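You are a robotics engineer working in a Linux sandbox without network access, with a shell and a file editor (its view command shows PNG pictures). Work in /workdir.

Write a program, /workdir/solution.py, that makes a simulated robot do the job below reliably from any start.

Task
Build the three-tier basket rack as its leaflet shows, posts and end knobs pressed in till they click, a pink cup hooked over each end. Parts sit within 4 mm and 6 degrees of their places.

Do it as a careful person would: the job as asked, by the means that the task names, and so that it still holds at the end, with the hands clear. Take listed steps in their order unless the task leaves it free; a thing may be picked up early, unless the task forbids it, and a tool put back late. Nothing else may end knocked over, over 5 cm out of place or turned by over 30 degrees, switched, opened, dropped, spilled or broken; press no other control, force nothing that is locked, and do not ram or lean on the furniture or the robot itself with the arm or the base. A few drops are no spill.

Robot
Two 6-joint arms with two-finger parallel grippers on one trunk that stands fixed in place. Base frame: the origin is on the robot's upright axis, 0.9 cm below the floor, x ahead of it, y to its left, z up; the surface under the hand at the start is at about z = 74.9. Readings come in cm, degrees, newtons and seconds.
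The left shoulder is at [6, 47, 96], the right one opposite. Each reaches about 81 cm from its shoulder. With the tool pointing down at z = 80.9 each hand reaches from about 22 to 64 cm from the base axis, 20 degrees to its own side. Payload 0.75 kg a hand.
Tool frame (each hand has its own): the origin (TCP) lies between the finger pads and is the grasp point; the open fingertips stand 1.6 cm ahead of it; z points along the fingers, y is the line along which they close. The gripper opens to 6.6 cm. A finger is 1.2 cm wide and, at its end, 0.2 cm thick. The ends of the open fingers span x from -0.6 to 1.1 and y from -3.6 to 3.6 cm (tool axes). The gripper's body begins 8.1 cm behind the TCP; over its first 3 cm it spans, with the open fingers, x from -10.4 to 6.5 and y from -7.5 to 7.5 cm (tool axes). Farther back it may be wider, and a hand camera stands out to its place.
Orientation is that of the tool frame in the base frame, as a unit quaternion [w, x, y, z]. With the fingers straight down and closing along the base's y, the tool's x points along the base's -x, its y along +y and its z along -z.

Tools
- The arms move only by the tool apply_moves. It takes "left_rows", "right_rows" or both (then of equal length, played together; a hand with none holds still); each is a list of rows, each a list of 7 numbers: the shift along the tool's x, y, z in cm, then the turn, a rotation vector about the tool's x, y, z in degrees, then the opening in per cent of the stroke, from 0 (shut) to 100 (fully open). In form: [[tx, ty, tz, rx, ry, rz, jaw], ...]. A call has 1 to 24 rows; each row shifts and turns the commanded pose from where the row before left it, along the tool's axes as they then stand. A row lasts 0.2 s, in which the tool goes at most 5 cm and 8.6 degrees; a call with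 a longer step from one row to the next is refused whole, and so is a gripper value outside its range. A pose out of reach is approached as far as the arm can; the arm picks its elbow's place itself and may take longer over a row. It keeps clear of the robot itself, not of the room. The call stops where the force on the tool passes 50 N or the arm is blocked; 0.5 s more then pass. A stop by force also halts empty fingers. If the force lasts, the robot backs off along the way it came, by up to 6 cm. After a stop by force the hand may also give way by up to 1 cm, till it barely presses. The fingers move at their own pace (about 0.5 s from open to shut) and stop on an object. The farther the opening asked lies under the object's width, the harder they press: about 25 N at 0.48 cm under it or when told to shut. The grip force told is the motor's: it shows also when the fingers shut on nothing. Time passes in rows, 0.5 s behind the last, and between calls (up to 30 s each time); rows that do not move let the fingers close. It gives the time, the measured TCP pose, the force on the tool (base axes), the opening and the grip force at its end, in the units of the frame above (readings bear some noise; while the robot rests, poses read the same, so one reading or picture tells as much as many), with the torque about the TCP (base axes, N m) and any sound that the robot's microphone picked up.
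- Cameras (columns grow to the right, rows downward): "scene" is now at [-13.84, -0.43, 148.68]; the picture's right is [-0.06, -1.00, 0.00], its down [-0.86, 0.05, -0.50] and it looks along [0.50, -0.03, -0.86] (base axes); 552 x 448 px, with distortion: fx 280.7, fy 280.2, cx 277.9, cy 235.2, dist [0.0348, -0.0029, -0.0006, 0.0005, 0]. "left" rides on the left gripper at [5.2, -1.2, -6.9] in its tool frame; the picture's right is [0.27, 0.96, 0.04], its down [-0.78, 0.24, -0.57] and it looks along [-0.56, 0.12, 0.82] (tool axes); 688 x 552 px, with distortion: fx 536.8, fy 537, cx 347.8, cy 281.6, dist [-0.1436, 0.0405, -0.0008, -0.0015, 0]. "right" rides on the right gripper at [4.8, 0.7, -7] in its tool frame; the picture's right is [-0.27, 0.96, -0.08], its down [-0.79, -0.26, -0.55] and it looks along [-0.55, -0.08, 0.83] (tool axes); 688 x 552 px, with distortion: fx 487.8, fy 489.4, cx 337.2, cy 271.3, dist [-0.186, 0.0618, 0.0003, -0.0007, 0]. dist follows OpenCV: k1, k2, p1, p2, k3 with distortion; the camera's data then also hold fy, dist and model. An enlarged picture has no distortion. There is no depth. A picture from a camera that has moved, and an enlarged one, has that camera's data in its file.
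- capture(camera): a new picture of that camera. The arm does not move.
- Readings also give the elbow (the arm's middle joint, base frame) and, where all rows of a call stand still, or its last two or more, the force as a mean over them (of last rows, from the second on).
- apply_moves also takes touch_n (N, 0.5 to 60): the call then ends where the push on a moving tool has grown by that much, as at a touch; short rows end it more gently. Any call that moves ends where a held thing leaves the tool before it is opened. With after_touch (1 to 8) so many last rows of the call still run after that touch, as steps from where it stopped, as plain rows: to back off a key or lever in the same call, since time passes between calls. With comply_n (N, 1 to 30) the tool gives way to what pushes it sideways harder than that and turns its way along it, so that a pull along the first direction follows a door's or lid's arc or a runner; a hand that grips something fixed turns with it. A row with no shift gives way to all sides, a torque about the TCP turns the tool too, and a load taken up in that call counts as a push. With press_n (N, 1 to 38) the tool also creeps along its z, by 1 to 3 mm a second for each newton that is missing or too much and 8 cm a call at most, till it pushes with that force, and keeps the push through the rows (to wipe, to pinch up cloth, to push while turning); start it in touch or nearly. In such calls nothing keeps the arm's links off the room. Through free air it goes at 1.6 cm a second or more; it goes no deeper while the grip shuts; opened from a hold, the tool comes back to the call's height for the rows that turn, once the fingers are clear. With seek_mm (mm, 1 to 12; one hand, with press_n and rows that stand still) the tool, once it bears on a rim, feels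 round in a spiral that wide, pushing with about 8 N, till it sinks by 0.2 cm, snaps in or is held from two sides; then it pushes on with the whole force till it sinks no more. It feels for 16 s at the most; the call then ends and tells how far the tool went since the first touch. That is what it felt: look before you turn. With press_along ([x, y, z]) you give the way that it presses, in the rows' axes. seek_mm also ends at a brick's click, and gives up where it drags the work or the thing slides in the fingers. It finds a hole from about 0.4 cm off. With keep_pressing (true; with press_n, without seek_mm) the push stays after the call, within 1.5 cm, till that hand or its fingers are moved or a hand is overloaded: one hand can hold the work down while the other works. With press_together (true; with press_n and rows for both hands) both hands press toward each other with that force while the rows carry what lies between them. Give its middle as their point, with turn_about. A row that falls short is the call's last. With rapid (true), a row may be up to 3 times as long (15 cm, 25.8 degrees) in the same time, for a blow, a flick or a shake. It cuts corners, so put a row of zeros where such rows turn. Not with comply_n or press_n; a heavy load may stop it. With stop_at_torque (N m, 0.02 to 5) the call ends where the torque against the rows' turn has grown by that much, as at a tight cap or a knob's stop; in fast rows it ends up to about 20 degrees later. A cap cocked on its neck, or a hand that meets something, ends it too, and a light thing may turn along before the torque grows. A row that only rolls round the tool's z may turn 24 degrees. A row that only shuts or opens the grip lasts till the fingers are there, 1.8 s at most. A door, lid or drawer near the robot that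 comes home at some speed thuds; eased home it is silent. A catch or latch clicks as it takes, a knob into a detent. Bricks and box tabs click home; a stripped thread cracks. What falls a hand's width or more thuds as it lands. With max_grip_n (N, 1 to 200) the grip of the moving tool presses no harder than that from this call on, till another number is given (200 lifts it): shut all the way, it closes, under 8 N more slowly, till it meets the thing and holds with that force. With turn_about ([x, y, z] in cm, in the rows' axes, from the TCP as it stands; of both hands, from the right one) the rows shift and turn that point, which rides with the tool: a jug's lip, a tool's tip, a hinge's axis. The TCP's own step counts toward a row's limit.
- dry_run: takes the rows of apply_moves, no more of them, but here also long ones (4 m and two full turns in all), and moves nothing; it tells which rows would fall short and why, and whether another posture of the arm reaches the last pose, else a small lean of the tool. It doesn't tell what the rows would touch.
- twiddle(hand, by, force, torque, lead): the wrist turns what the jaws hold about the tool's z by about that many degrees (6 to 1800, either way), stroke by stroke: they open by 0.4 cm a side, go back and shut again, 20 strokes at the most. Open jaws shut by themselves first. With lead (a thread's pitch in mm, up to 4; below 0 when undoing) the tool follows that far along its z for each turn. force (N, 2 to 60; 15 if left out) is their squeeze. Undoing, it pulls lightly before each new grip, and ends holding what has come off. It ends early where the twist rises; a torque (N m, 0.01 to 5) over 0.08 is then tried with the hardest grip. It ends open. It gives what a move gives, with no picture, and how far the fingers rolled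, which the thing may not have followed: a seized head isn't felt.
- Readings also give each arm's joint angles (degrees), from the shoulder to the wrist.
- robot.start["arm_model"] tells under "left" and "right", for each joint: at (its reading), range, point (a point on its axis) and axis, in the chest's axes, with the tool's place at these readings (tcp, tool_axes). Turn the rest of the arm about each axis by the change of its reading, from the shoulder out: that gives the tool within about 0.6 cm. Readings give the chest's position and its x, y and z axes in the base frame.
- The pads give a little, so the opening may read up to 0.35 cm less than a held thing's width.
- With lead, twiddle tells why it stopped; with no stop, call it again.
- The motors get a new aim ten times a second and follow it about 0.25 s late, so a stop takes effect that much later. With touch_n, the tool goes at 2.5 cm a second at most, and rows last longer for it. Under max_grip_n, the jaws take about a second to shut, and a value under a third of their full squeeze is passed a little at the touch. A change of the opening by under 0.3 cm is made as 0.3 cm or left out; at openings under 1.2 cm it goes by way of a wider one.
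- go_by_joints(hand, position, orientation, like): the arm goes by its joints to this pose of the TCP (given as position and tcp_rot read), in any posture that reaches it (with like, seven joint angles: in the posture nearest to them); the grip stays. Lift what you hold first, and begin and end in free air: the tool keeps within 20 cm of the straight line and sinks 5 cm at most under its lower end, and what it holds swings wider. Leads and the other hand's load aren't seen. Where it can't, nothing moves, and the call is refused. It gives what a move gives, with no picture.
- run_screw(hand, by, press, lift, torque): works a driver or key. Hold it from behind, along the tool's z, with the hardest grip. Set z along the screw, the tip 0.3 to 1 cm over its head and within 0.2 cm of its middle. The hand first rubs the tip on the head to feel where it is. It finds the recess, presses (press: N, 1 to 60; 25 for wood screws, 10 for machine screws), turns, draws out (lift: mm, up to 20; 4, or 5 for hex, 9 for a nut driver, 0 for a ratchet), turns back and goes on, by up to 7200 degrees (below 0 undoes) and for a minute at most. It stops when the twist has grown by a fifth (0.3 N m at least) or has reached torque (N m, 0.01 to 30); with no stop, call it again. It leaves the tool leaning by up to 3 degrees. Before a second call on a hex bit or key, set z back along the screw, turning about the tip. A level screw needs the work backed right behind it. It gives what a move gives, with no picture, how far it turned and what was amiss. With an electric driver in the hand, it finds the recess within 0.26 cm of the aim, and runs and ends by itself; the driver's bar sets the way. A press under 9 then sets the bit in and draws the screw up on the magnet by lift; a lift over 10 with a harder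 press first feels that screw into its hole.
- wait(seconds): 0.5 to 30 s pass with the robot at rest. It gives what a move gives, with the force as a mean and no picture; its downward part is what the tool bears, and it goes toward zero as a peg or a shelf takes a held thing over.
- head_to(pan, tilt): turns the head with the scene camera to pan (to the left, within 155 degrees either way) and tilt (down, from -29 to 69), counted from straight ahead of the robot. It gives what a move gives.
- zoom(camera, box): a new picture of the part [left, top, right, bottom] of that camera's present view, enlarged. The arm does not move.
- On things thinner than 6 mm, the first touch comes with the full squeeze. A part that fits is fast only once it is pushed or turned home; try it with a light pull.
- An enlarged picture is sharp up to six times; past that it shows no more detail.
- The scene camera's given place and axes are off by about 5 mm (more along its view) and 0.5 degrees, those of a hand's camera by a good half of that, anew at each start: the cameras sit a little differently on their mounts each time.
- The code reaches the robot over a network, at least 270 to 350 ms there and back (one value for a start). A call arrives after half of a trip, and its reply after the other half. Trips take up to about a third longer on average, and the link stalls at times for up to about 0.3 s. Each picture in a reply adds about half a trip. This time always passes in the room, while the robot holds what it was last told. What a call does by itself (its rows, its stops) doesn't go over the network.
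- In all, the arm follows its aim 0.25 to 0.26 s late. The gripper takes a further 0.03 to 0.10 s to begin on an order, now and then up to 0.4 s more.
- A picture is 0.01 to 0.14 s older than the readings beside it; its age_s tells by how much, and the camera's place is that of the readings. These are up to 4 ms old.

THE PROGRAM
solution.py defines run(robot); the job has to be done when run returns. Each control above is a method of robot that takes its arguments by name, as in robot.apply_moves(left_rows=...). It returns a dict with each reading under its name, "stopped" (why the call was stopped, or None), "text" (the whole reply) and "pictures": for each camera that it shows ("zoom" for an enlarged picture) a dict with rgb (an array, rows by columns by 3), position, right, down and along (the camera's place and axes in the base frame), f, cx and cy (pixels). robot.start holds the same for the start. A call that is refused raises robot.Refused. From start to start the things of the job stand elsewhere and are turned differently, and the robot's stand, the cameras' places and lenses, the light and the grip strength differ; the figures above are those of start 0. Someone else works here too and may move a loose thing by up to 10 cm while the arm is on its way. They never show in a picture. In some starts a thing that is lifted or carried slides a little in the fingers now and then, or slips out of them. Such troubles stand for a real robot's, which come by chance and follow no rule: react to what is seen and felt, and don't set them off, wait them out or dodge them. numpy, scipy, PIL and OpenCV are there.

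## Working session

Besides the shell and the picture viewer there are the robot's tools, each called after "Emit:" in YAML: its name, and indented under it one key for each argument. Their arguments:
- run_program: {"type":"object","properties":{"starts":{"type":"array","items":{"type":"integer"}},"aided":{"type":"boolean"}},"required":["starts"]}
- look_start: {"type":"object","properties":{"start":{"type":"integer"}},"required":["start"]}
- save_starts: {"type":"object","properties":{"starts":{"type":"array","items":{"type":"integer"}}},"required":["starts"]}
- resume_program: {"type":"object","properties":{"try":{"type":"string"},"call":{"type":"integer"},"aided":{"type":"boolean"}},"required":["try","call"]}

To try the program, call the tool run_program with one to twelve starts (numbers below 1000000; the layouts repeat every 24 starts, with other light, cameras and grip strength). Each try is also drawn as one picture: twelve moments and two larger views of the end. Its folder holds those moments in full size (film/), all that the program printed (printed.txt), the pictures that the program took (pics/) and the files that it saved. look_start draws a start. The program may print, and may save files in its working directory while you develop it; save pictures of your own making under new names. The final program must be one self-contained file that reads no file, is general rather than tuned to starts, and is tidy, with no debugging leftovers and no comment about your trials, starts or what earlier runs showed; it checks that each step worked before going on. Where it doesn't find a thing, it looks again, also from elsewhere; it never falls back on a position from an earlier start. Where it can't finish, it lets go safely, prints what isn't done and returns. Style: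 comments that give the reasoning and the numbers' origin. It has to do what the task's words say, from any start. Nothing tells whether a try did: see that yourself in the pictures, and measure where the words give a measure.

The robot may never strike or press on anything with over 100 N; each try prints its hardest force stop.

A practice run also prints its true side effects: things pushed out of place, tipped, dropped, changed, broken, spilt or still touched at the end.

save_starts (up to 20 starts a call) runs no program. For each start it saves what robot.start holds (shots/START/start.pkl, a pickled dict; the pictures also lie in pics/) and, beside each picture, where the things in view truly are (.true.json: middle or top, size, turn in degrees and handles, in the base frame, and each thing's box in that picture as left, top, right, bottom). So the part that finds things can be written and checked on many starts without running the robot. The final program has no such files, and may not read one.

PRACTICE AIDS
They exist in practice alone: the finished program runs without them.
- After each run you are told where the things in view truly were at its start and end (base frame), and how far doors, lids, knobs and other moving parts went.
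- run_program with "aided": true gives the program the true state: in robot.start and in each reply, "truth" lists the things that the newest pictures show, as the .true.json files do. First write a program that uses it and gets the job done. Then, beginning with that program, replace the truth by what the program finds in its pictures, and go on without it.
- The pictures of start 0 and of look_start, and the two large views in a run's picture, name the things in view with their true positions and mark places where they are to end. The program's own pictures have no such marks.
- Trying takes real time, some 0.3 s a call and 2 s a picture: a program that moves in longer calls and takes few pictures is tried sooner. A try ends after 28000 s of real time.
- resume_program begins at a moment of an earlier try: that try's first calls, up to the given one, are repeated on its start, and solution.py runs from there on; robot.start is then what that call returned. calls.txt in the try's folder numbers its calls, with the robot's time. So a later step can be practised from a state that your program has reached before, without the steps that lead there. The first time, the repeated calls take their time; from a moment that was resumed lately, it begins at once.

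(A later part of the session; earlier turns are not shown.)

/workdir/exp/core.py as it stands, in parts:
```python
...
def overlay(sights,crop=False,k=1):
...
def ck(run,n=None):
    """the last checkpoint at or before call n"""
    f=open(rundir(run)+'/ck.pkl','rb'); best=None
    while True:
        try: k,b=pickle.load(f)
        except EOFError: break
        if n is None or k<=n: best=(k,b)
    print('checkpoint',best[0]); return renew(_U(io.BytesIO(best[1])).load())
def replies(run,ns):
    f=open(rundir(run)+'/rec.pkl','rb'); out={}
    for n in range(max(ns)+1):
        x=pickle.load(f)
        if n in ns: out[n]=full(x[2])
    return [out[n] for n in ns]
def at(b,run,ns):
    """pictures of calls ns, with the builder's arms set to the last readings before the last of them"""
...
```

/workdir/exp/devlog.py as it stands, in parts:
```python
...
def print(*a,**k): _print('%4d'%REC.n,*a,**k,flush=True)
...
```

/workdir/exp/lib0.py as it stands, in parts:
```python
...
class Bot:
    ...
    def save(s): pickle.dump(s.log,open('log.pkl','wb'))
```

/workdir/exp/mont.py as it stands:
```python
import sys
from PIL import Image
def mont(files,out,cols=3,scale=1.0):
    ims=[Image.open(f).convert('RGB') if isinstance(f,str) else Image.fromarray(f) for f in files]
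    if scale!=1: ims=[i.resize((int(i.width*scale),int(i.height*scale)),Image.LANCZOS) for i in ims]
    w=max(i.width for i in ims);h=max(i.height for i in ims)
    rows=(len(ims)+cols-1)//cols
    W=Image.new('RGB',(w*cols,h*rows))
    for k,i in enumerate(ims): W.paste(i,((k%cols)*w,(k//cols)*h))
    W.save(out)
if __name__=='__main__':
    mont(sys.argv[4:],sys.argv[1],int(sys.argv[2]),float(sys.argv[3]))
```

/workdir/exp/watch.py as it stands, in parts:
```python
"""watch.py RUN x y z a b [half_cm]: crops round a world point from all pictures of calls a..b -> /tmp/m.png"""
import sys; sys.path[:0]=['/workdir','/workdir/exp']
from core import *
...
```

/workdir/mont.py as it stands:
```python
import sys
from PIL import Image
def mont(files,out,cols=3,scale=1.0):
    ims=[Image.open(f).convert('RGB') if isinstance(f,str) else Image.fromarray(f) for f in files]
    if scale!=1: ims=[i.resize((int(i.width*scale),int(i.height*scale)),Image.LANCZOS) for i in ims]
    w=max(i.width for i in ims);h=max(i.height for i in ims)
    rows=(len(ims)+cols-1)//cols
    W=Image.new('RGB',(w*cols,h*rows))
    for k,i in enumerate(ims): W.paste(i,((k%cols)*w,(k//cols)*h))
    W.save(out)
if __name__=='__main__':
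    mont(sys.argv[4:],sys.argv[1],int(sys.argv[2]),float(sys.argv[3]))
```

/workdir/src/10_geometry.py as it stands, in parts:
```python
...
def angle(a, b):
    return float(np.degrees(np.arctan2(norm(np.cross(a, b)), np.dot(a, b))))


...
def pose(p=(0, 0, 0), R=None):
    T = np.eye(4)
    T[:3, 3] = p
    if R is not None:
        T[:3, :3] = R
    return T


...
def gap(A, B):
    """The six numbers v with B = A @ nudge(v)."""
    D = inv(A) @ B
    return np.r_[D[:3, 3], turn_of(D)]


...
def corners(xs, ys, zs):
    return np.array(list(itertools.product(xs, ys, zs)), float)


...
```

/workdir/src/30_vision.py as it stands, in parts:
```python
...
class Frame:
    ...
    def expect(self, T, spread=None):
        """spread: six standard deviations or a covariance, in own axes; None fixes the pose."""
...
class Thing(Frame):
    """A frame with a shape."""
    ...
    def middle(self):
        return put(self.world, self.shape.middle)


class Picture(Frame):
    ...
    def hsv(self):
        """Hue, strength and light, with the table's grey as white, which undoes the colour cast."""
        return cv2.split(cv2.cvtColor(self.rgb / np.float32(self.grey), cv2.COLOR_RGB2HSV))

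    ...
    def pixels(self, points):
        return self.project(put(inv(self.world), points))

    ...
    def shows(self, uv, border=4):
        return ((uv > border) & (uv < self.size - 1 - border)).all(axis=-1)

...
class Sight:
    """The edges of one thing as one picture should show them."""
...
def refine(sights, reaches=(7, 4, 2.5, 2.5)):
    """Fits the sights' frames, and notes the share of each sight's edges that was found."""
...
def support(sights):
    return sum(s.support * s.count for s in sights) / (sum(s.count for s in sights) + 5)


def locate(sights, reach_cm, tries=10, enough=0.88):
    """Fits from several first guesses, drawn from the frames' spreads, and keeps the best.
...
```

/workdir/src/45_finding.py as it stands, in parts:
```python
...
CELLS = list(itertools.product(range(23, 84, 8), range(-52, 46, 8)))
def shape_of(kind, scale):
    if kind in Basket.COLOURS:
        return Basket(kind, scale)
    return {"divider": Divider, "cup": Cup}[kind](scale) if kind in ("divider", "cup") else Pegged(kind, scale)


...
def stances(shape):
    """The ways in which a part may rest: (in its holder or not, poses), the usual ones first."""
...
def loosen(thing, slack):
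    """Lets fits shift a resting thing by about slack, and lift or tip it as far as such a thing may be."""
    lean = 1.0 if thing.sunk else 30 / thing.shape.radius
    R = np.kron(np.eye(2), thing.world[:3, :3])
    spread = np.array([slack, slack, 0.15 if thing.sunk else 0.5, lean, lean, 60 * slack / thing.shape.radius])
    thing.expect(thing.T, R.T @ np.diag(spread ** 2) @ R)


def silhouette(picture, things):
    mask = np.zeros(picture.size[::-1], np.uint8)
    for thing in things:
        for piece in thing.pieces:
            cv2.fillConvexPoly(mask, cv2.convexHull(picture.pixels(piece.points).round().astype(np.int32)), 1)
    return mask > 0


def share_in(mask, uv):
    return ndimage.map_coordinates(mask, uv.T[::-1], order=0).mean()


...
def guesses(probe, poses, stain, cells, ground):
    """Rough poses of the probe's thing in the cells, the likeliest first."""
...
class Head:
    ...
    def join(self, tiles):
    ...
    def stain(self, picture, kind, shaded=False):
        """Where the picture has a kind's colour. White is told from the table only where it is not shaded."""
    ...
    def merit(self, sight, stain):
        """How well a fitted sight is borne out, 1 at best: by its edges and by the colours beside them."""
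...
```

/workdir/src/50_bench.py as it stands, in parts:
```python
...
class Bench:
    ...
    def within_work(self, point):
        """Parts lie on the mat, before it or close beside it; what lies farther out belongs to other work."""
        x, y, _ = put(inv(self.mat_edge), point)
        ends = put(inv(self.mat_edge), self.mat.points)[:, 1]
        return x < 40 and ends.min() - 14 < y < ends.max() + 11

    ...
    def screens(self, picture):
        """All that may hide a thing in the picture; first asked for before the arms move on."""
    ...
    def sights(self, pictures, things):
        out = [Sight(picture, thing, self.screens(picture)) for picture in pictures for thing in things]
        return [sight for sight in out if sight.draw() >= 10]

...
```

View /tmp/m.png

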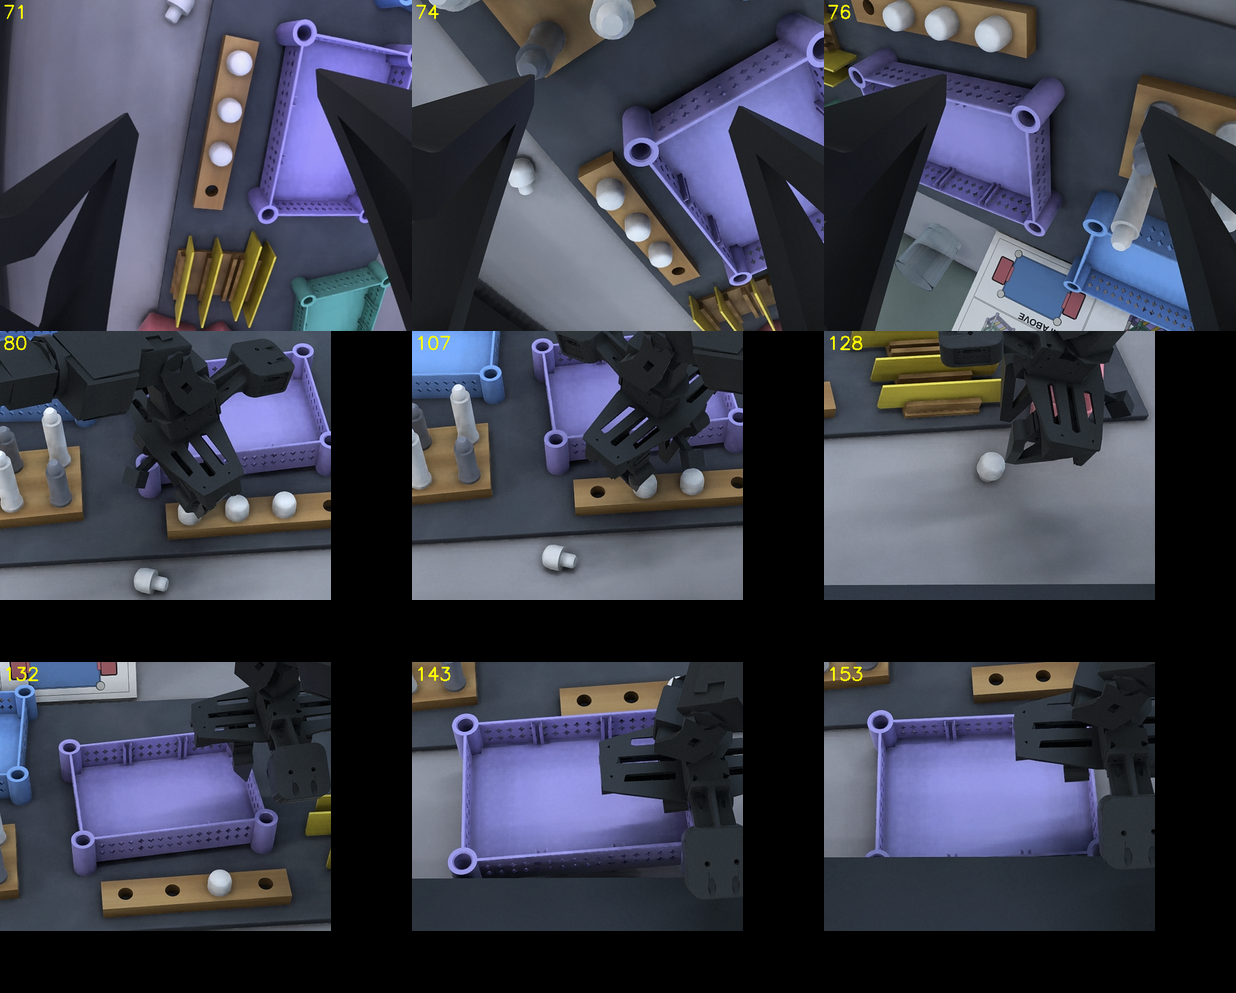

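```bash
cd /workdir && cat src/45_finding.py; cat exp/core.py
```

```text
# ----------------------------------------------------------------------------
# The scene camera, and finding parts in its pictures.
# ----------------------------------------------------------------------------

SURFACE = 74.9  # the height of the work as the task gives it; the true one is measured
# Ranges of hue, with their limits midway between the kit's colours.
HUES = {"wood": (10, 70), "green": (120, 186), "blue": (188, 227), "purple": (228, 280), "cup": (320, 368)}
# The place of work is searched in cells of 8 cm, within which the perspective changes too little to matter.
CELLS = list(itertools.product(range(23, 84, 8), range(-52, 46, 8)))


def shape_of(kind, scale):
    if kind in Basket.COLOURS:
        return Basket(kind, scale)
    return {"divider": Divider, "cup": Cup}[kind](scale) if kind in ("divider", "cup") else Pegged(kind, scale)


def resting(shape, R):
    """The pose in which a shape, turned by R, rests on z = 0 with its middle over the origin."""
    return pose([*-(R @ shape.middle)[:2], -(shape.points @ R[2]).min()], R)


def stances(shape):
    """The ways in which a part may rest: (in its holder or not, poses), the usual ones first."""
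    def all_round(leans, step, period=360):
        return [resting(shape, turn(Z * yaw) @ turn(lean)) for lean in leans for yaw in np.arange(0, period, step)]

    if isinstance(shape, Basket):
        return [(False, all_round([0 * X], 5, 180))]
    if isinstance(shape, Cup):
        return [(False, all_round([0 * X], 9)), (False, all_round([-90 * Y, 81 * Y, 90 * X, -90 * X, 180 * X], 10))]
    # The holders keep dividers 5.5 mm and pegs 2 mm above the mat.
    if isinstance(shape, Divider):
        return [(True, [raised(T, 0.55) for T in all_round([0 * X], 3, 180)]),
                (False, all_round([90 * X], 4, 180) + all_round([45 * X], 4))]
    standing = (True, [raised(resting(shape, np.eye(3)), 0.2)])
    if shape.kind == "knob":
        return [standing, (False, all_round([180 * X], 360) + all_round([65 * X, 100 * X, 145 * X], 24))]
    return [standing, (False, all_round([92 * X], 8)),
            (False, all_round([15 * X], 30) + all_round([32 * X], 15) + all_round([72 * X, 108 * X], 8))]


def loosen(thing, slack):
    """Lets fits shift a resting thing by about slack, and lift or tip it as far as such a thing may be."""
    lean = 1.0 if thing.sunk else 30 / thing.shape.radius
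    R = np.kron(np.eye(2), thing.world[:3, :3])
    spread = np.array([slack, slack, 0.15 if thing.sunk else 0.5, lean, lean, 60 * slack / thing.shape.radius])
    thing.expect(thing.T, R.T @ np.diag(spread ** 2) @ R)


def silhouette(picture, things):
    mask = np.zeros(picture.size[::-1], np.uint8)
    for thing in things:
        for piece in thing.pieces:
            cv2.fillConvexPoly(mask, cv2.convexHull(picture.pixels(piece.points).round().astype(np.int32)), 1)
    return mask > 0


def share_in(mask, uv):
    return ndimage.map_coordinates(mask, uv.T[::-1], order=0).mean()


def fair_merit(thing):
    """Grey and white are everywhere, so out of their holders such parts have to show nearly their whole outline."""
    return 0.55 if thing.shape.tint is not None else 0.68 if thing.sunk else 0.78


def guesses(probe, poses, stain, cells, ground):
    """Rough poses of the probe's thing in the cells, the likeliest first."""
    picture, shape = probe.picture, probe.thing.shape
    field = np.dstack([picture.slopes(shape.tint), np.float32(stain[::2, ::2])])
    busy = stain[::2, ::2] & ((norm(field[..., :2], axis=2) > 0.4) | (shape.tint is not None))
    out = []
    for x, y in cells:
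        spot = np.array([x, y, ground(x, y)])
        per_cm = picture.per_cm(spot)
        centre = picture.pixels(spot + put(poses[0], shape.middle)) / 2
        (left, top), (right, bottom) = np.maximum([centre - 2.4 * per_cm, centre + 2.4 * per_cm], 0).astype(int)
        if busy[top:bottom, left:right].sum() < 0.012 * (shape.radius * per_cm) ** 2 or per_cm > 50:
            continue
        for T in poses:
            if probe.draw(pose(spot) @ T, border=-60) > 12:
                score, shift = probe.scores(4.5 * per_cm, field)
                middle, at = put(T, shape.middle), spot
                for _ in range(2):
                    at = picture.at_height(picture.pixels(spot + middle) + shift, ground(*at[:2]) + middle[2])[0]
                out.append((score, pose(at - middle) @ T))
    return [T for _, T in sorted(out, key=lambda guess: -guess[0])]


class Head:
    """The scene camera. It is turned to the work once and then stays, so its error stays too."""

    def __init__(self, link):
        self.link = link
        link.call("head_to", pan=0, tilt=52)
        self.view = Picture(link.call("capture", camera="scene")["pictures"]["scene"])
        bare_table = corners(range(24, 34), range(-30, 30, 2), [SURFACE])
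        self.grey = np.median(self.view.colours(self.view.pixels(bare_table)), axis=0)
        self.hues = dict(HUES)

    def enlarge(self, centre, share):
        half = self.view.size * share / 2
        centre = np.clip(centre, half, self.view.size - half)
        box = [int(v) for v in np.r_[centre - half, centre + half]]
        return self.link.call("zoom", camera="scene", box=box)["pictures"]["zoom"]

    def zoom(self, things, margin=1.5):
        """An enlarged picture that holds the things, and is still sharp (6 times at most)."""
        uv = self.view.pixels(np.vstack([put(thing.world, thing.shape.points) for thing in things]))
        span = np.ptp(uv, axis=0) + 2 * margin * self.view.per_cm(things[0].middle)
        share = np.clip((span / self.view.size).max(), 1 / 6, 0.99)
        return Picture(self.enlarge((uv.min(0) + uv.max(0)) / 2, share), self.view, self.grey)

    def overview(self):
        return Picture(self.enlarge(self.view.pixels([55, -4, SURFACE]), 0.65), self.view, self.grey)

    def survey(self):
        """The whole place of work as one picture, joined from six that are enlarged four times."""
        middle = self.view.pixels([48, -4, SURFACE])
        return self.join([self.enlarge(middle + 0.24 * self.view.size * step, 0.25)
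                          for step in itertools.product((-1, 0, 1), (-0.5, 0.5))])

    def join(self, tiles):
        f = 4 * self.view.f[0]
        firsts = np.array([-np.array([tile["cx"], tile["cy"]]) * f / tile["f"] for tile in tiles])
        lasts = firsts + [np.array(tile["rgb"].shape[1::-1]) * f / tile["f"] for tile in tiles]
        origin = firsts.min(0)
        size = tuple(int(v) for v in lasts.max(0) - origin)
        rgb = np.zeros((*size[::-1], 3), np.uint8)
        for tile, first in zip(tiles, firsts):
            cv2.warpAffine(tile["rgb"], np.c_[np.eye(2) * f / tile["f"], first - origin], size, rgb,
                           borderMode=cv2.BORDER_TRANSPARENT)
        data = {**tiles[0], "rgb": rgb, "f": f, "fy": f, "cx": -origin[0], "cy": -origin[1]}
        picture = Picture(data, self.view, self.grey)
        if "divider" not in self.hues:
            # Yellow lies only some 16 degrees of hue above wood, and the light shifts both by nearly as much.
            holders = corners(np.arange(36, 58, 0.3), np.arange(-10, 32, 0.3), [SURFACE + 2])
            u, v = picture.pixels(holders).astype(int).T
            split = np.median(picture.hsv[0][v, u][self.stain(picture, "wood")[v, u]]) + 8
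            self.hues.update(wood=(split - 17, split), divider=(split, 70))
        return picture

    def stain(self, picture, kind, shaded=False):
        """Where the picture has a kind's colour. White is told from the table only where it is not shaded."""
        key = self.hues.get(kind, (kind, shaded))
        if key not in picture.stains:
            hue, strength, light = picture.hsv
            if kind in self.hues:
                mask = ((hue - key[0]) % 360 < key[1] - key[0]) & (strength > 0.2) & (strength * light > 0.2)
            elif kind == "short post":
                mask = (strength < 0.3) & (light > (0.3 if shaded else 0.4)) & (light < 1.3)
            else:
                mask = (strength < 0.23) & (light > (0.72 if shaded else 1.15))
            picture.stains[key] = mask
        return picture.stains[key]

    def merit(self, sight, stain):
        """How well a fitted sight is borne out, 1 at best: by its edges and by the colours beside them."""
        picture, thing, shape = sight.picture, sight.thing, sight.thing.shape
        if sight.count < 20:
            return 0.0
        if isinstance(shape, Pegged) and thing.sunk:
            foot = picture.pixels(put(thing.world, ring(1.7 * shape.scale, 0)))
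            if share_in(self.stain(picture, "wood"), foot) < 0.2:
                return 0.0
        inside = min(1.0, share_in(stain, sight.uv - 2.5 * sight.normal) / (0.5 if shape.tint is None else 0.7))
        # White that runs on beyond a knob's outline belongs to its peg, or to some other thing.
        spill = share_in(self.stain(picture, "knob"), sight.uv + 4 * sight.normal) if shape.kind == "knob" else 0.0
        return sight.support * inside - 0.7 * spill

    def search(self, picture, shape, known, cells, ground):
        """Offers what looks like a thing of that shape, the likeliest first, each with its merit.

        known is asked anew after each offer for the things that are accounted for.
        """
        close_by = picture.parent is not self.view
        offered, trials = [], {}

        def unexplained():
            """Its colour outside known things, as it is asked of a loose thing and of one in its holder."""
            free = ~silhouette(picture, [t for t in known() if not isinstance(t.shape, Basket)])
            return [free & self.stain(picture, shape.kind, shaded) for shaded in (close_by, True)]

        def judge(things):
            stains = unexplained()
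            twins = offered + [t.middle for t in known() if t.shape.kind == shape.kind]
            for thing in things:
                thing.T = thing.prior.copy()
                sight = Sight(picture, thing, known())
                refine([sight], (8, 5, 3, 2.5))
                new = all(norm(thing.middle - middle) > 1.2 for middle in twins)
                trials[thing] = self.merit(sight, stains[thing.sunk]) if new else 0.0

        def offers(allowance):
            while trials:
                best = max(trials, key=lambda t: trials[t] - fair_merit(t))
                if trials[best] < fair_merit(best) - allowance:
                    return
                offered.append(best.middle)
                print('   ?', shape.kind, round(trials[best], 2), best.middle, round(angle(best.T[:3, 2], Z)))  # DEV
                yield best, trials.pop(best)
                judge([t for t in trials if trials[t] > 0.3 and norm(t.middle - offered[-1]) < 2 * shape.radius])

        for sunk, poses in stances(shape):
            probe, count = Sight(picture, Thing(shape, pose())), None
            probe.thing.sunk = sunk
            # A cell gives one guess for each pose, so another pass may find a neighbour.
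            while count != len(offered):
                count = len(offered)
                things = [Thing(shape, T) for T in guesses(probe, poses, unexplained()[sunk], cells, ground)[:40]]
                for thing in things:
                    thing.sunk = sunk
                    loosen(thing, 1.0)
                judge(things)
                yield from offers(0.0)
        # From close by, chance makes fewer outlines.
        if close_by:
            yield from offers(0.12)


import glob,pickle,json,sys,time
exec(compile(''.join(open(f).read() for f in sorted(glob.glob('/workdir/src/*.py'))),'SRC','exec'))
from mont import mont
np.set_printoptions(precision=2,suppress=True,linewidth=170,legacy="1.25")
def R_of(q): return Rotation.from_quat([q[1],q[2],q[3],q[0]]).as_matrix()
def overlay(sights,crop=False,k=1):
    pic=sights[0].picture; im=np.clip(pic.rgb*1.3,0,255).astype(np.uint8); o=np.zeros(2)
    if crop:
        uv=np.vstack([s.uv for s in sights]); c=(uv.min(0)+uv.max(0))/2; w=np.ptp(uv,axis=0).max()/2+15; k=crop/(2*w); o=c-w
        im=cv2.warpAffine(im,np.c_[k*np.eye(2),-k*o],(crop,crop),flags=cv2.INTER_CUBIC)
    for s in sights:
        if not len(s.points): continue
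        m=s.misses()[0]; uv=pic.pixels(put(s.thing.world,s.points))
        for p,r,w in zip((uv-o)*k,m,s.weight): cv2.circle(im,tuple(np.round(p*16).astype(int)),16,(0,255,0) if abs(r)<1.3 and w>0 else (255,0,0),-1,cv2.LINE_AA,4)
    return im
def fit_params(make,g,sights,reaches,sig=.3,fixed=()):
    """joint fit of shape params and frames. make(g,sight)->shape"""
    keys=[k for k in g if k not in fixed]; g0=dict(g); g=dict(g)
    for reach in reaches:
        frames=[]
        for s in sights:
            s.thing.shape=make(g,s); s.snap(reach)
            frames+=[f for f in dict.fromkeys(s.thing.chain()+s.picture.chain()) if f.info is not None and f not in frames]
        n=len(keys); slots={f:slice(n+6*i,n+6*i+6) for i,f in enumerate(frames)}
        A=np.zeros((n+6*len(frames),)*2);b=np.zeros(len(A)); A[:n,:n]=np.eye(n)/sig**2; b[:n]=[(g0[k]-g[k])/sig**2 for k in keys]
        for f,sl in slots.items(): A[sl,sl]=f.info; b[sl]=f.info@gap(f.T,f.prior)
        data=[]
        for s in sights:
            if not len(s.points): continue
            miss,world,slope=s.misses(); J=np.zeros((len(miss),len(b))); W=s.thing.world; eye=put(inv(W),s.picture.world[:3,3])
            P0,T0,N0=s.thing.shape.edges(eye); i0=norm(s.points[:,None]-P0,axis=2).argmin(1)
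            for i,k in enumerate(keys):
                P,T,N=make({**g,k:g[k]+.02},s).edges(eye); j=(norm(s.points[:,None]-P,axis=2)+norm(N0[i0][:,None]-N,axis=2)).argmin(1)
                d=P[j]-s.points; d-=T[j]*(d*T[j]).sum(1)[:,None]
                J[:,i]=np.clip(((d@W[:3,:3].T)*slope).sum(1)/.02,-1.5*norm(slope,axis=1),1.5*norm(slope,axis=1))
            for sign,chain in((1,s.thing.chain()),(-1,s.picture.chain())):
                for f in chain:
                    if f in slots:
                        W=f.world; J[:,slots[f]]+=sign*np.c_[slope@W[:3,:3],np.radians(np.cross(world-W[:3,3],slope))@W[:3,:3]]
            data.append((J,miss,s.weight))
        J,miss,w0=[np.concatenate(x) for x in zip(*data)]; st=np.zeros(len(b))
        for _ in range(3):
            w=w0/(1+((miss+J@st)/(.6*reach))**2)**2; st=np.linalg.solve(A+J.T@(J*w[:,None]),b-J.T@(miss*w))
        for i,k in enumerate(keys): g[k]+=st[i]
        for f,sl in slots.items(): f.T=f.T@nudge(st[sl])
    for s in sights: s.thing.shape=make(g,s)
    print({k:round(float(v),3) for k,v in g.items()},'med',np.median(abs(miss+J@st)).round(2))
    return g
def load(run):
    out=[];f=open(run+'/rec.pkl','rb')
    while True:
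        try: out.append(pickle.load(f))
        except Exception: return out
def data(r):
    p=dict(list(r['pictures'].values())[0] if 'pictures' in r else r); p['rgb']=cv2.imdecode(p['rgb'],1); return p
def full(r):
    r=dict(r)
    if r.get('pictures'): r['pictures']={k:data(p) for k,p in r['pictures'].items()}
    return r
def last(k=1): return sorted(glob.glob('/workdir/runs/*'))[-k]
import io
class _U(pickle.Unpickler):
    def persistent_load(s,p): return globals().get(p[1]) if p[0]=='g' else None
def rundir(r): return sorted(glob.glob('/workdir/runs/%s*'%r),key=lambda p:-len(p))[-1]
def ck(run,n=None):
    """the last checkpoint at or before call n"""
    f=open(rundir(run)+'/ck.pkl','rb'); best=None
    while True:
        try: k,b=pickle.load(f)
        except EOFError: break
        if n is None or k<=n: best=(k,b)
    print('checkpoint',best[0]); return renew(_U(io.BytesIO(best[1])).load())
def replies(run,ns):
    f=open(rundir(run)+'/rec.pkl','rb'); out={}
    for n in range(max(ns)+1):
        x=pickle.load(f)
        if n in ns: out[n]=full(x[2])
    return [out[n] for n in ns]
def at(b,run,ns):
    """pictures of calls ns, with the builder's arms set to the last readings before the last of them"""
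    f=open(rundir(run)+'/rec.pkl','rb'); out=[]; B=b.bench
    for n in range(max(ns)+1):
        x=pickle.load(f)[2]
        if 'left_position' in x: b.link.state=x
        if n in ns and x.get('pictures'):
            k,p=list(full(x)['pictures'].items())[0]
            a={'left':B.arms[0],'right':B.arms[1]}.get(k)
            out.append(Picture(p,a.camera,a.grey) if a else Picture(p,B.head.view,B.head.grey))
    for a in B.arms: a.refresh()
    return out

def renew(b):
    B=b.bench
    for t in B.things: t.shape=shape_of(t.shape.kind,B.scale)
    for a in B.arms: a.body.shape.pieces=tuple(a.body.shape.pieces); a.refresh(); a.__dict__.setdefault('forearm',Shape('forearm',1.0,[lathe([(3.5,0),(3.5,FOREARM)])],[]))
    B.__dict__.setdefault('suspects',[]); return b
def aims(b,run,n0,n1):
    """advance the arms' aims by the rows of calls n0+1..n1"""
    f=open(rundir(run)+'/rec.pkl','rb')
    for n in range(n1+1):
        name,kw,x=pickle.load(f)
        for a in b.bench.arms:
            if n>n0:
                for r in kw.get(a.side+'_rows',[]): a.aim=a.aim@nudge(np.array(r[:6]))
```

```bash
cd /workdir && cat > /tmp/t.py <<'E'
import sys; sys.path[:0]=['/workdir','/workdir/exp']
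from core import *
b=ck('020_start31',76); B=b.bench
tiles=[list(r['pictures'].values())[0] for r in replies('020_start31',list(range(59,65)))]
P=B.head.join(tiles)
uv=P.pixels(np.array([[32.9,5.1,75.3]]))[0].astype(int)
sl=np.s_[uv[1]-40:uv[1]+40,uv[0]-40:uv[0]+40]
print(B.head.grey); print(P.hsv[2][sl][::5,::5])
from PIL import Image
im=np.hstack([P.rgb[sl].astype(np.uint8)]+[np.dstack([B.head.stain(P,'knob',s)[sl]*np.uint8(255)]*3) for s in (False,True)])
big=np.vstack([P.rgb.astype(np.uint8),np.dstack([B.head.stain(P,'knob')*np.uint8(255)]*3)])
big=cv2.resize(big,None,fx=.6,fy=.6); im=cv2.resize(im,(big.shape[1],big.shape[1]//3))
Image.fromarray(np.vstack([big,im])).save('/tmp/m.png')
E
python3 /tmp/t.py; grep -n "class Picture" -A75 src/30_vision.py
```

```text
checkpoint 76
[133.42 139.48 151.22]
[[0.52 0.53 0.53 0.54 0.55 0.55 0.53 0.53 0.51 0.5  0.5  0.45 0.42 0.39 0.4  0.41]
 [0.53 0.54 0.54 0.55 0.56 0.54 0.53 0.53 0.52 0.51 0.5  0.5  0.49 0.48 0.47 0.45]
 [0.53 0.54 0.54 0.54 0.54 0.53 0.53 0.53 0.53 0.51 0.52 0.51 0.51 0.49 0.49 0.47]
 [0.49 0.48 0.42 0.4  0.36 0.31 0.28 0.25 0.24 0.24 0.24 0.24 0.24 0.23 0.24 0.24]
 [0.33 0.34 0.42 0.43 0.46 0.51 0.45 0.5  0.55 0.55 0.58 0.63 0.63 0.64 0.65 0.69]
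 [0.72 0.73 0.74 0.75 0.72 0.7  0.67 0.7  0.71 0.74 0.76 0.8  0.8  0.81 0.82 0.84]
 [0.85 0.86 0.86 0.86 0.8  1.11 1.36 1.26 1.22 0.81 0.77 0.82 0.85 0.85 0.86 0.86]
 [0.93 0.93 0.91 0.89 0.84 1.44 1.47 1.45 1.27 0.84 0.7  0.74 0.82 0.87 0.87 0.88]
 [0.93 0.94 0.92 0.86 1.16 1.47 1.48 1.48 0.91 1.21 1.34 1.33 0.79 0.86 0.9  0.89]
 [0.94 0.91 0.92 0.83 1.07 1.32 1.39 1.42 0.91 1.24 1.43 1.09 0.75 0.85 0.89 0.91]
 [0.95 0.94 0.9  0.83 0.69 1.03 1.14 1.19 0.6  0.96 1.15 0.91 0.75 0.86 0.92 0.93]
 [0.95 0.95 0.92 0.87 0.69 0.45 0.71 0.86 0.51 0.25 0.34 0.55 0.8  0.92 0.95 0.95]
 [0.97 0.96 0.94 0.92 0.88 0.73 0.55 0.51 0.58 0.66 0.61 0.73 0.9  0.95 0.97 0.98]
 [0.97 0.96 0.95 0.94 0.93 0.9  0.86 0.86 0.87 0.87 0.88 0.88 0.93 0.94 0.97 0.98]
 [0.97 0.97 0.96 0.97 0.96 0.94 0.94 0.93 0.93 0.92 0.92 0.93 0.94 0.95 0.96 0.97]
 [0.98 0.99 0.98 0.98 0.96 0.94 0.94 0.95 0.94 0.94 0.94 0.93 0.95 0.95 0.96 0.98]]
101:class Picture(Frame):
102-    """A picture; as a frame it is its camera (x right, y down, z along the view)."""
103-
104-    def __init__(self, data, camera=None, grey=None):
105-        axes = squared(np.array([data["right"], data["down"], data["along"]]).T)
106-        super().__init__(pose() if camera else pose(data["position"], axes), parent=camera)
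107-        raw = data["rgb"].astype(np.float32)
108-        self.rgb = cv2.GaussianBlur(raw, (0, 0), 0.7)
109-        self.size = np.array(raw.shape[1::-1])
110-        self.f = np.array([data["f"], data.get("fy", data["f"])])
111-        self.c = np.array([data["cx"], data["cy"]])
112-        self.dist = np.array(data.get("dist", np.zeros(5)), float)
113-        self.grain = max(0.5, 1.5 * float(np.median(abs(raw - self.rgb))))
114-        self.grey = grey  # the bare table's colour in this camera
115-        self.robot = None  # the robot's parts, where they were when it was taken
116-        self.stains, self._slopes = {}, {}
117-
118-    def detached(self):
119-        """Takes the picture off its camera, so that it keeps its pose when the arm moves on."""
120-        T, self.parent = self.world, None
121-        self.expect(T)
122-        return self
123-
124-    @functools.cached_property
125-    def hsv(self):
126-        """Hue, strength and light, with the table's grey as white, which undoes the colour cast."""
127-        return cv2.split(cv2.cvtColor(self.rgb / np.float32(self.grey), cv2.COLOR_RGB2HSV))
128-
129-    def project(self, local):
130-        """Pixels of points in the camera's axes, by OpenCV's lens model."""
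131-        x = local[..., :2] / np.maximum(local[..., 2:], 0.3)
132-        u, v = x[..., :1], x[..., 1:]
133-        r2 = np.minimum(u * u + v * v, 1.6)
134-        k1, k2, p1, p2, _ = self.dist
135-        skew = np.concatenate([2 * p1 * u * v + p2 * (r2 + 2 * u * u), p1 * (r2 + 2 * v * v) + 2 * p2 * u * v], -1)
136-        return (x * (1 + k1 * r2 + k2 * r2 * r2) + skew) * self.f + self.c
137-
138-    def pixels(self, points):
139-        return self.project(put(inv(self.world), points))
140-
141-    def rays(self, uv):
142-        K = np.array([[self.f[0], 0, self.c[0]], [0, self.f[1], self.c[1]], [0, 0, 1]])
143-        x = cv2.undistortPoints(np.array(uv, float).reshape(-1, 1, 2), K, self.dist).reshape(-1, 2)
144-        return unit(np.c_[x, np.ones(len(x))]) @ self.world[:3, :3].T
145-
146-    def at_height(self, uv, z):
147-        rays, eye = self.rays(uv), self.world[:3, 3]
148-        return eye + rays * (z - eye[2]) / rays[:, 2:]
149-
150-    def shows(self, uv, border=4):
151-        return ((uv > border) & (uv < self.size - 1 - border)).all(axis=-1)
152-
153-    def colours(self, uv):
154-        uv = np.asarray(uv, np.float32)
155-        grid = uv.reshape(len(uv), -1, 2)
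156-        return cv2.remap(self.rgb, grid, None, cv2.INTER_LINEAR,
157-                         borderMode=cv2.BORDER_REPLICATE).reshape(*uv.shape[:-1], 3)
158-
159-    def per_cm(self, point):
160-        return self.f[0] / max(put(inv(self.world), point)[2], 5.0)
161-
162-    def slopes(self, tint):
163-        """Edge directions at half size, all clear edges counting alike.
164-
165-        With a tint they point to where that colour fades. Without, either side
166-        may be the brighter one, so the angle is doubled.
167-        """
168-        key = None if tint is None else tuple(tint)
169-        if key not in self._slopes:
170-            image = cv2.GaussianBlur(self.rgb if tint is None else self.rgb @ tint, (0, 0), 1.1)
171-            gx, gy = (cv2.Sobel(image, cv2.CV_32F, *d) / 8 for d in ((1, 0), (0, 1)))
172-            floor = 0.5 + 0.4 * self.grain
173-            if tint is None:
174-                field = np.dstack([(gx * gx - gy * gy).sum(2), 2 * (gx * gy).sum(2)])
175-                field /= ((gx * gx + gy * gy).sum(2) + 3 * floor ** 2)[..., None]
176-            else:
```

View /tmp/m.png

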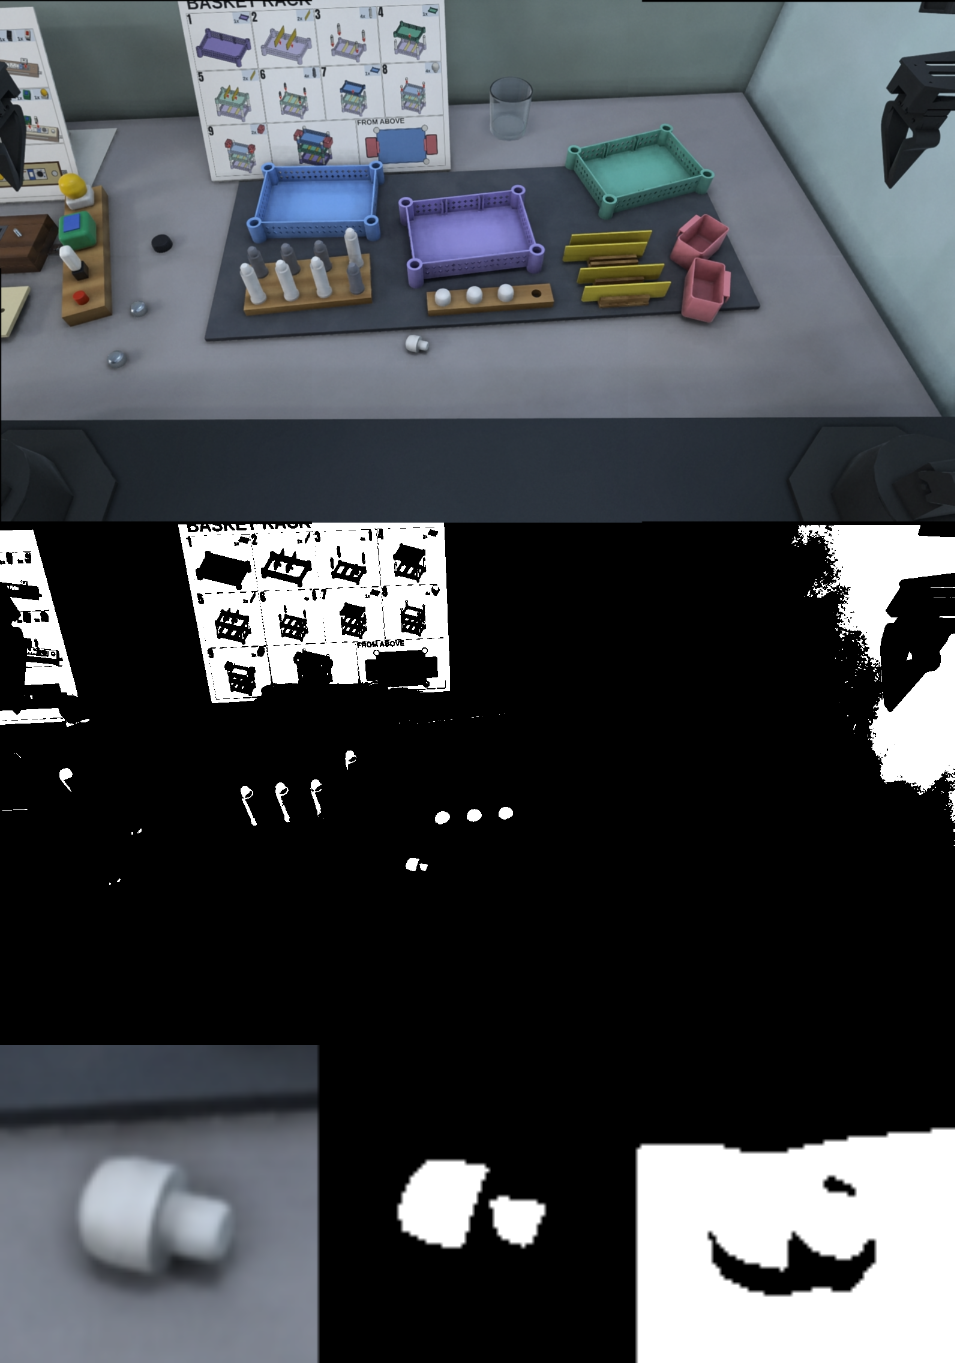

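```bash
cd /workdir && cat > /tmp/t.py <<'E'
import sys; sys.path[:0]=['/workdir','/workdir/exp']
from core import *
b=ck('020_start31',76); B=b.bench
at(b,'020_start31',[64])
tiles=[list(r['pictures'].values())[0] for r in replies('020_start31',list(range(59,65)))]
P=B.head.join(tiles)
B.things=[t for t in B.things if not (t.shape.kind=='knob' and not t.sunk)]
shape=shape_of('knob',B.scale)
known=B.screens(P)
free=~silhouette(P,[t for t in known if not isinstance(t.shape,Basket)])
st=free&B.head.stain(P,'knob')
probe=Sight(P,Thing(shape,pose())); probe.thing.sunk=False
cells=[c for c in CELLS if B.within_work([*c,B.table])]
G=guesses(probe,stances(shape)[1][1],st,cells,B.ground)
print(len(G))
ims=[]
for k,T in enumerate(G[:80]):
    t=Thing(shape,T); loosen(t,1.0); s=Sight(P,t,known); refine([s],(8,5,3,2.5))
    if k<8 or t.middle[0]<36: print(k,t.middle,round(angle(t.T[:3,2],Z)),round(s.support,2),round(B.head.merit(s,st),2),round(share_in(st,s.uv-2.5*s.normal),2))
E
python3 /tmp/t.py | head -50
```

```text
checkpoint 76
828
0 [74.38 32.45 75.36] 76 0.46 -0.15 1.0
1 [74.63 32.85 75.36] 78 0.61 0.03 1.0
2 [74.27 32.51 75.46] 61 0.45 -0.14 1.0
3 [73.99 32.42 75.56] 80 0.52 -0.03 1.0
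4 [74.05 32.43 75.58] 84 0.5 -0.05 1.0
5 [74.39 33.16 75.48] 66 0.52 -0.1 0.99
6 [74.65 32.83 75.36] 76 0.67 0.09 1.0
7 [73.88 32.84 75.83] 150 0.49 -0.02 1.0
```

```bash
cd /workdir && cat > /tmp/t.py <<'E'
import sys; sys.path[:0]=['/workdir','/workdir/exp']
from core import *
b=ck('020_start17',360); B=b.bench
P,=at(b,'020_start17',[383])
top=b.baskets['purple']
top.expect(top.T,[0.3, 0.3, 0.02, 0.03, 0.03, 1.5])
S=B.sights([P],[top]); locate(S,1.5,enough=.8); print(support(S),gap(top.prior,top.T),top.T[:3,3],B.scale)
a=overlay(S,crop=700)
top.expect(top.T,[0.5, 0.5, 0.5, 2, 2, 1.5])
S=B.sights([P],[top]); locate(S,1.5,enough=.95); print(support(S),gap(top.prior,top.T))
c=overlay(S,crop=700)
from PIL import Image
Image.fromarray(np.hstack([a,c])).save('/tmp/m.png')
E
python3 /tmp/t.py; exp/lg 020_start17 0 300 "down|press |cal |\? |at pick|shut|lifted|seen " | cut -c1-150 | head -70
```

```text
checkpoint 357
0.5437319476415615 [-0.12  0.22 -0.    0.    0.   -0.43] [26.66  1.89 78.29] 0.9455999555158267
0.5496536326962848 [-0.05 -0.08  0.12  4.78 -3.89 -0.33]
 20 purple [51.31 -2.61 79.41] 0.97 0.9413487142704547
 21 green [68.32 -39.57 78.69] 1.0 0.9413487142704547
 22 blue [59.61 24.44 78.67] 0.96 0.9413487142704547
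 56 calibrated 0.9454 [0.2, 0.2, 0.3, 0.2, 0.6, 0.3, 0.5, 0.4, 0.2, 0.3, 0.4, 0.2, 0.3, 0.3, 0.1, 0.2, 0.3, 0.3, 0.4, 0.3, 0.3, 0.3, 0.2, 0.3, 0.2]
 63 verge [36.99 -0.12 73.63] 3.3403962466472445 [(1.0, 150)]
 63 mat ends -44.0 34.5
 65 verge [17.29 -0.01 73.63] -179.8054468011771 [(1.0, 123)]
 74 studied [33.54 5.5 74.91] 65 90 0.98 0 3
 74 site [27.02 2. 78.16] strip 19.7 spare 4.1
 74 TAKE knob t=153.7 left cost 0.73 open 3.7 tilt 26 [33.54 5.5 74.91] -> [23.69 33.35 74.95] [-51. 35. 104. -37. 23. 75.]
 90 held [-0. 0.01 0.09 -1.8 1.29 0.18] [(0.89, 65), (0.91, 54)]
 93 aligned 2 [0.18 0.27] 0.07 [-7.6 5.4 6.8]
 99 seated False [0.03 0.02 0.1 0.43 0.04 -0.] [(1.0, 78), (0.99, 76)]
 99 TAKE knob t=220.2 right cost 0.32 open 4.4 tilt 8 [40.36 -2.75 76.43] -> [32.85 -29.22 74.95] [52. 49. 68. 1. 56. -6.]
 115 held [0.1 -0.01 -0.07 0.25 0.27 0.13] [(0.89, 55), (0.98, 51)]
 118 aligned 2 [0.06 0.37] 0.0 [2.9 1.3 5.7]
 126 seated False [0.04 0.03 0.17 0.12 -0.51 0.] [(1.0, 84), (1.0, 81)]
 126 TAKE purple t=292.5 right cost 0.49 open 2.3 tilt 16 [52.15 -2.88 76.9] -> [27.02 2. 78.16] [39. 53. 61. -12. 55. 44.]
 141 held [-0.15 -0.04 -0.09 0.06 0.2 -0.28] [(0.66, 18), (0.97, 317)]
 144 aligned 2 [0.3 0.45] 0.44 [-5.3 -11.2 3.]
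 152 seated False [0.03 -0.11 -0.03 -0.19 -0.17 0.25] [(0.9, 78), (0.82, 304)]
 167 calibrated 0.9456 [0.2, 0.2, 0.3, 0.2, 0.6, 0.3, 0.5, 0.4, 0.2, 0.3, 0.4, 0.2, 0.3, 0.3, 0.2, 0.2, 0.3, 0.3, 0.4, 0.3, 0.2, 0.3, 0.2, 0.3, 0.2, 0
 168 TAKE divider t=390.4 right cost 0.05 open 2.3 tilt 0 [40.74 -24.1 76.95] -> [27.26 -1.19 76.61] [34. 29. 104. 0. 46. -60.]
 184 held [0.08 -0.03 -0.04 -0.07 0.26 -0.08] [(1.0, 36), (0.84, 87)]
 184 rack [0. -0.02 0.01] [(0.93, 59), (0.86, 354)]
 187 held [0.03 -0.01 -0.06 0.07 -0.07 0.05] [(1.0, 35), (0.88, 83)]
 187 rack [-0.01 0.02 0.] [(1.0, 34), (0.81, 292)]
 193 aligned 6 [0.03 3.5] 1.1 [3.5 9.4 0.]
 203 rack [-0.02 -0.01 -0.2] [(0.94, 49), (0.84, 293)]
 203 seated True [0.02 0.03 -0.1 -0.19 -0.26 -0.1] [(1.0, 95), (0.95, 105)]
 203 TAKE divider t=468.8 right cost 0.28 open 2.3 tilt 8 [44.07 -23.94 77.04] -> [26.91 5.07 76.61] [35. 35. 93. -8. 56. -54.]
 219 held [0.02 -0.05 -0. -0.28 -0.63 0.03] [(1.0, 34)]
 219 rack [0.01 0.01 -0.02] [(0.6, 42), (0.82, 293)]
 222 held [0.01 -0.01 -0.04 0.06 -0.32 -0.02] [(1.0, 33)]
 222 rack [-0. 0.01 0.02] [(0.57, 35), (0.84, 227)]
 224 aligned 2 [0.08 3.81] 0.31 [3. 4.8 3.3]
 234 rack [0.06 0.02 -0.29] [(0.36, 49), (0.86, 243)]
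 234 seated True [0.03 0.12 -0.01 0.07 -0.08 0.1] [(1.0, 105)]
 234 TAKE long post t=515.4 left cost 0.01 open 3.9 tilt 0 [48.77 15.01 79.46] -> [33.16 11.77 78.29] [-37. 46. 65. 0. 69. -6.]
 251 held [0.1 0.05 0.01 -0.34 -0.06 -0.42] [(0.99, 81), (0.98, 59)]
 251 rack [0. -0.01 0.07] [(0.98, 55), (0.88, 398)]
 254 held [0. -0. -0. -0. -0.02 -0.17] [(0.99, 80), (1.0, 49)]
 254 rack [-0. 0.01 0.04] [(0.77, 32), (0.88, 386)]
 258 aligned 4 [0.04 1.62] 0.25 [1.4 -4.3 5.7]
 266 rack [-0.02 -0.04 -0.29] [(0.69, 35), (0.83, 369)]
 266 seated True [0.01 -0.03 0.15 -0.11 -0.08 0.] [(1.0, 87), (1.0, 104)]
 270 PRESS left [-52. 24. 91. 0. 65. -7.] [0.03 0.02 0.22]
 277 TAKE long post t=586.1 left cost 0.09 open 3.9 tilt 8 [42.79 18.54 79.48] -> [20.01 11.09 78.28] [-40. 37. 82. 5. 68. 31.]
 293 held [0.06 0.03 0.09 -0.37 0.54 -0.1] [(0.96, 75), (0.98, 50)]
 293 rack [0.11 0.22 0.18] [(0.9, 105), (0.78, 278)]
 296 held [0.01 -0. 0. -0.03 -0.12 0.08] [(0.98, 75), (0.75, 46)]
 296 rack [-0.01 -0.01 -0.] [(0.86, 97), (0.78, 255)]
```

View /tmp/m.png

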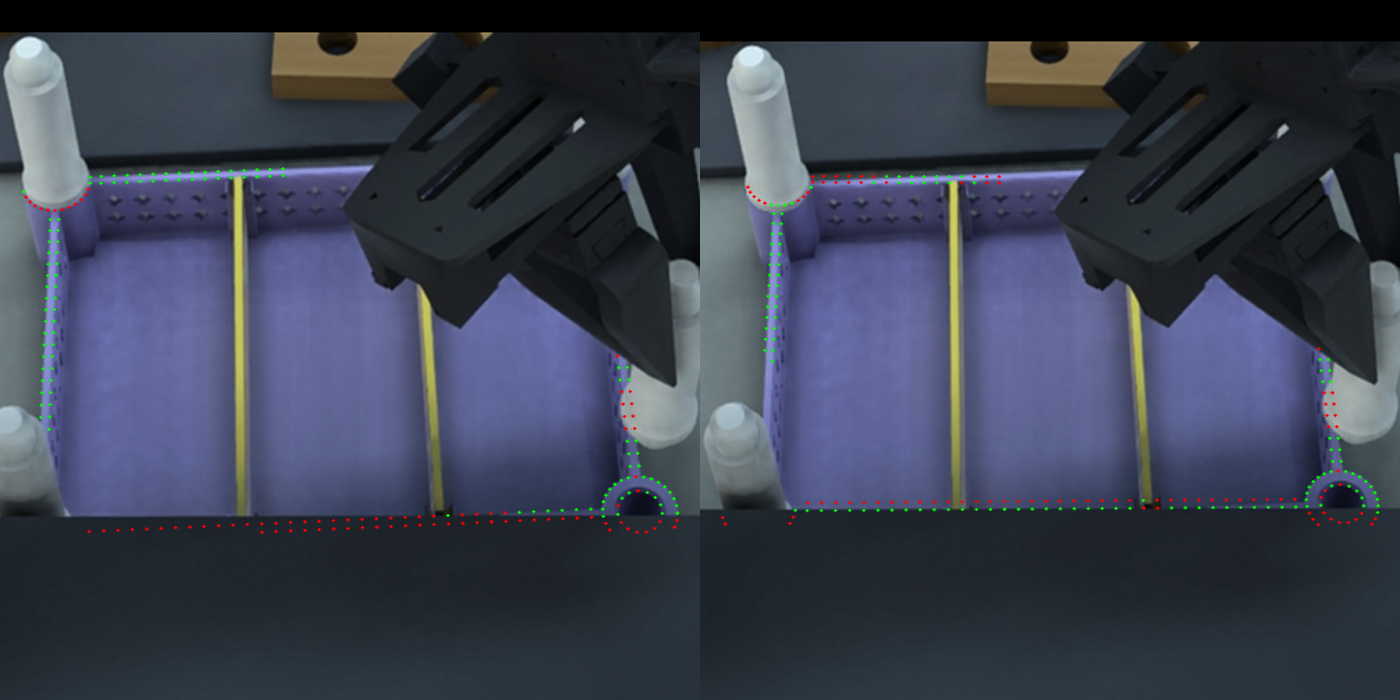

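```bash
cd /workdir && grep -n "def hidden" -A22 src/30_vision.py src/20_shapes.py src/10_geometry.py | cut -d- -f2- ; grep -n "def draw" -A32 src/30_vision.py; cat > /tmp/t.py <<'E'
import sys; sys.path[:0]=['/workdir','/workdir/exp']
from core import *
from PIL import Image
ims=[]
for run,ns in (('020_start17',(65,68,292,295,373,380)),):
  for n in ns:
    b=ck(run,max(n,74)); B=b.bench
    Ps=at(b,run,[n])
    if not Ps: print(n,'none'); continue
    P=Ps[0]; im=np.clip(255*(P.rgb/255)**.5,0,255).astype(np.uint8)
    for (x,z),c in (((17.4,83.3),(255,0,0)),((18,83.3),(0,255,0)),((17.4,84.6),(0,0,255)),((17.4,B.table),(255,255,0))):
        for p in P.pixels(corners([x],np.arange(-40,40,1.),[z])):
            if P.shows(p): cv2.circle(im,tuple(p.round().astype(int)),1,c,-1)
    ims.append(im)
while len(ims)%3: ims.append(ims[0]*0)
Image.fromarray(np.vstack([np.hstack(ims[i:i+3]) for i in range(0,len(ims),3)])).save('/tmp/m.png')
E
python3 /tmp/t.py
```

```text
src/10_geometry.py:173:def hidden(pieces, eye, points, margin):
174-    out = np.zeros(len(points), bool)
175-    rays = unit(points - eye)
176-    for piece in pieces:
177-        near = ~out & (norm(np.cross(rays, piece.centre - eye), axis=1) < piece.radius + 2 * abs(margin))
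178-        if near.any():
179-            out[near] = piece.hides(eye, points[near], margin)
180-    return out
181-
182-
195:    def draw(self, T=None, border=4):
196-        picture = self.picture
197-        T = self.thing.world if T is None else T
198-        eye = picture.world[:3, 3]
199-        points, along, outward = self.thing.shape.edges(put(inv(T), eye))
200-        M = inv(picture.world) @ T
201-        uv = picture.project(put(M, points))
202-        keep = picture.shows(uv, border) & (put(M, points)[:, 2] > 4)
203-        if self.thing.sunk:
204-            keep &= ~self.thing.shape.buried(points)
205-        ray = unit(put(T, self.thing.shape.middle) - eye)
206-        pieces = [piece for other in self.screens
207-                  if norm(np.cross(ray, other.middle - eye)) < other.shape.radius + 1.5 * self.thing.shape.radius
208-                  for piece in other.pieces]
209-        # The line of sight ends 3 mm short, so that a thing is not hidden by what it merely touches.
210-        world = put(T, points[keep])
211-        keep[keep] = ~hidden(pieces, eye, world + 0.3 * unit(eye - world), 0.06)
212-        self.points, self.uv = points[keep], uv[keep]
213-        tangent = unit(picture.project(put(M, self.points + 0.01 * along[keep])) - self.uv)
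214-        self.normal = np.c_[tangent[:, 1], -tangent[:, 0]]
215-        out = picture.project(put(M, self.points + 0.01 * outward[keep])) - self.uv
216-        self.normal[(out * self.normal).sum(1) < 0] *= -1
217-        return len(self.points)
218-
219-    def scores(self, reach, field):
220-        """How well the drawn edges match at each shift (in steps of 2 pixels) up to reach.
221-
222-        field holds the picture's slopes and, as a third layer or not at all, where it has the thing's colour.
223-        """
224-        r = int(reach / 2) + 1
225-        cells, inner = (np.round((self.uv - k * self.normal) / 2).astype(int) for k in (0, 2))
226-        low, high = cells.min(0) - 2, cells.max(0) + 3
227-        n = self.normal
checkpoint 74
checkpoint 74
checkpoint 277
checkpoint 277
checkpoint 357
checkpoint 357
```

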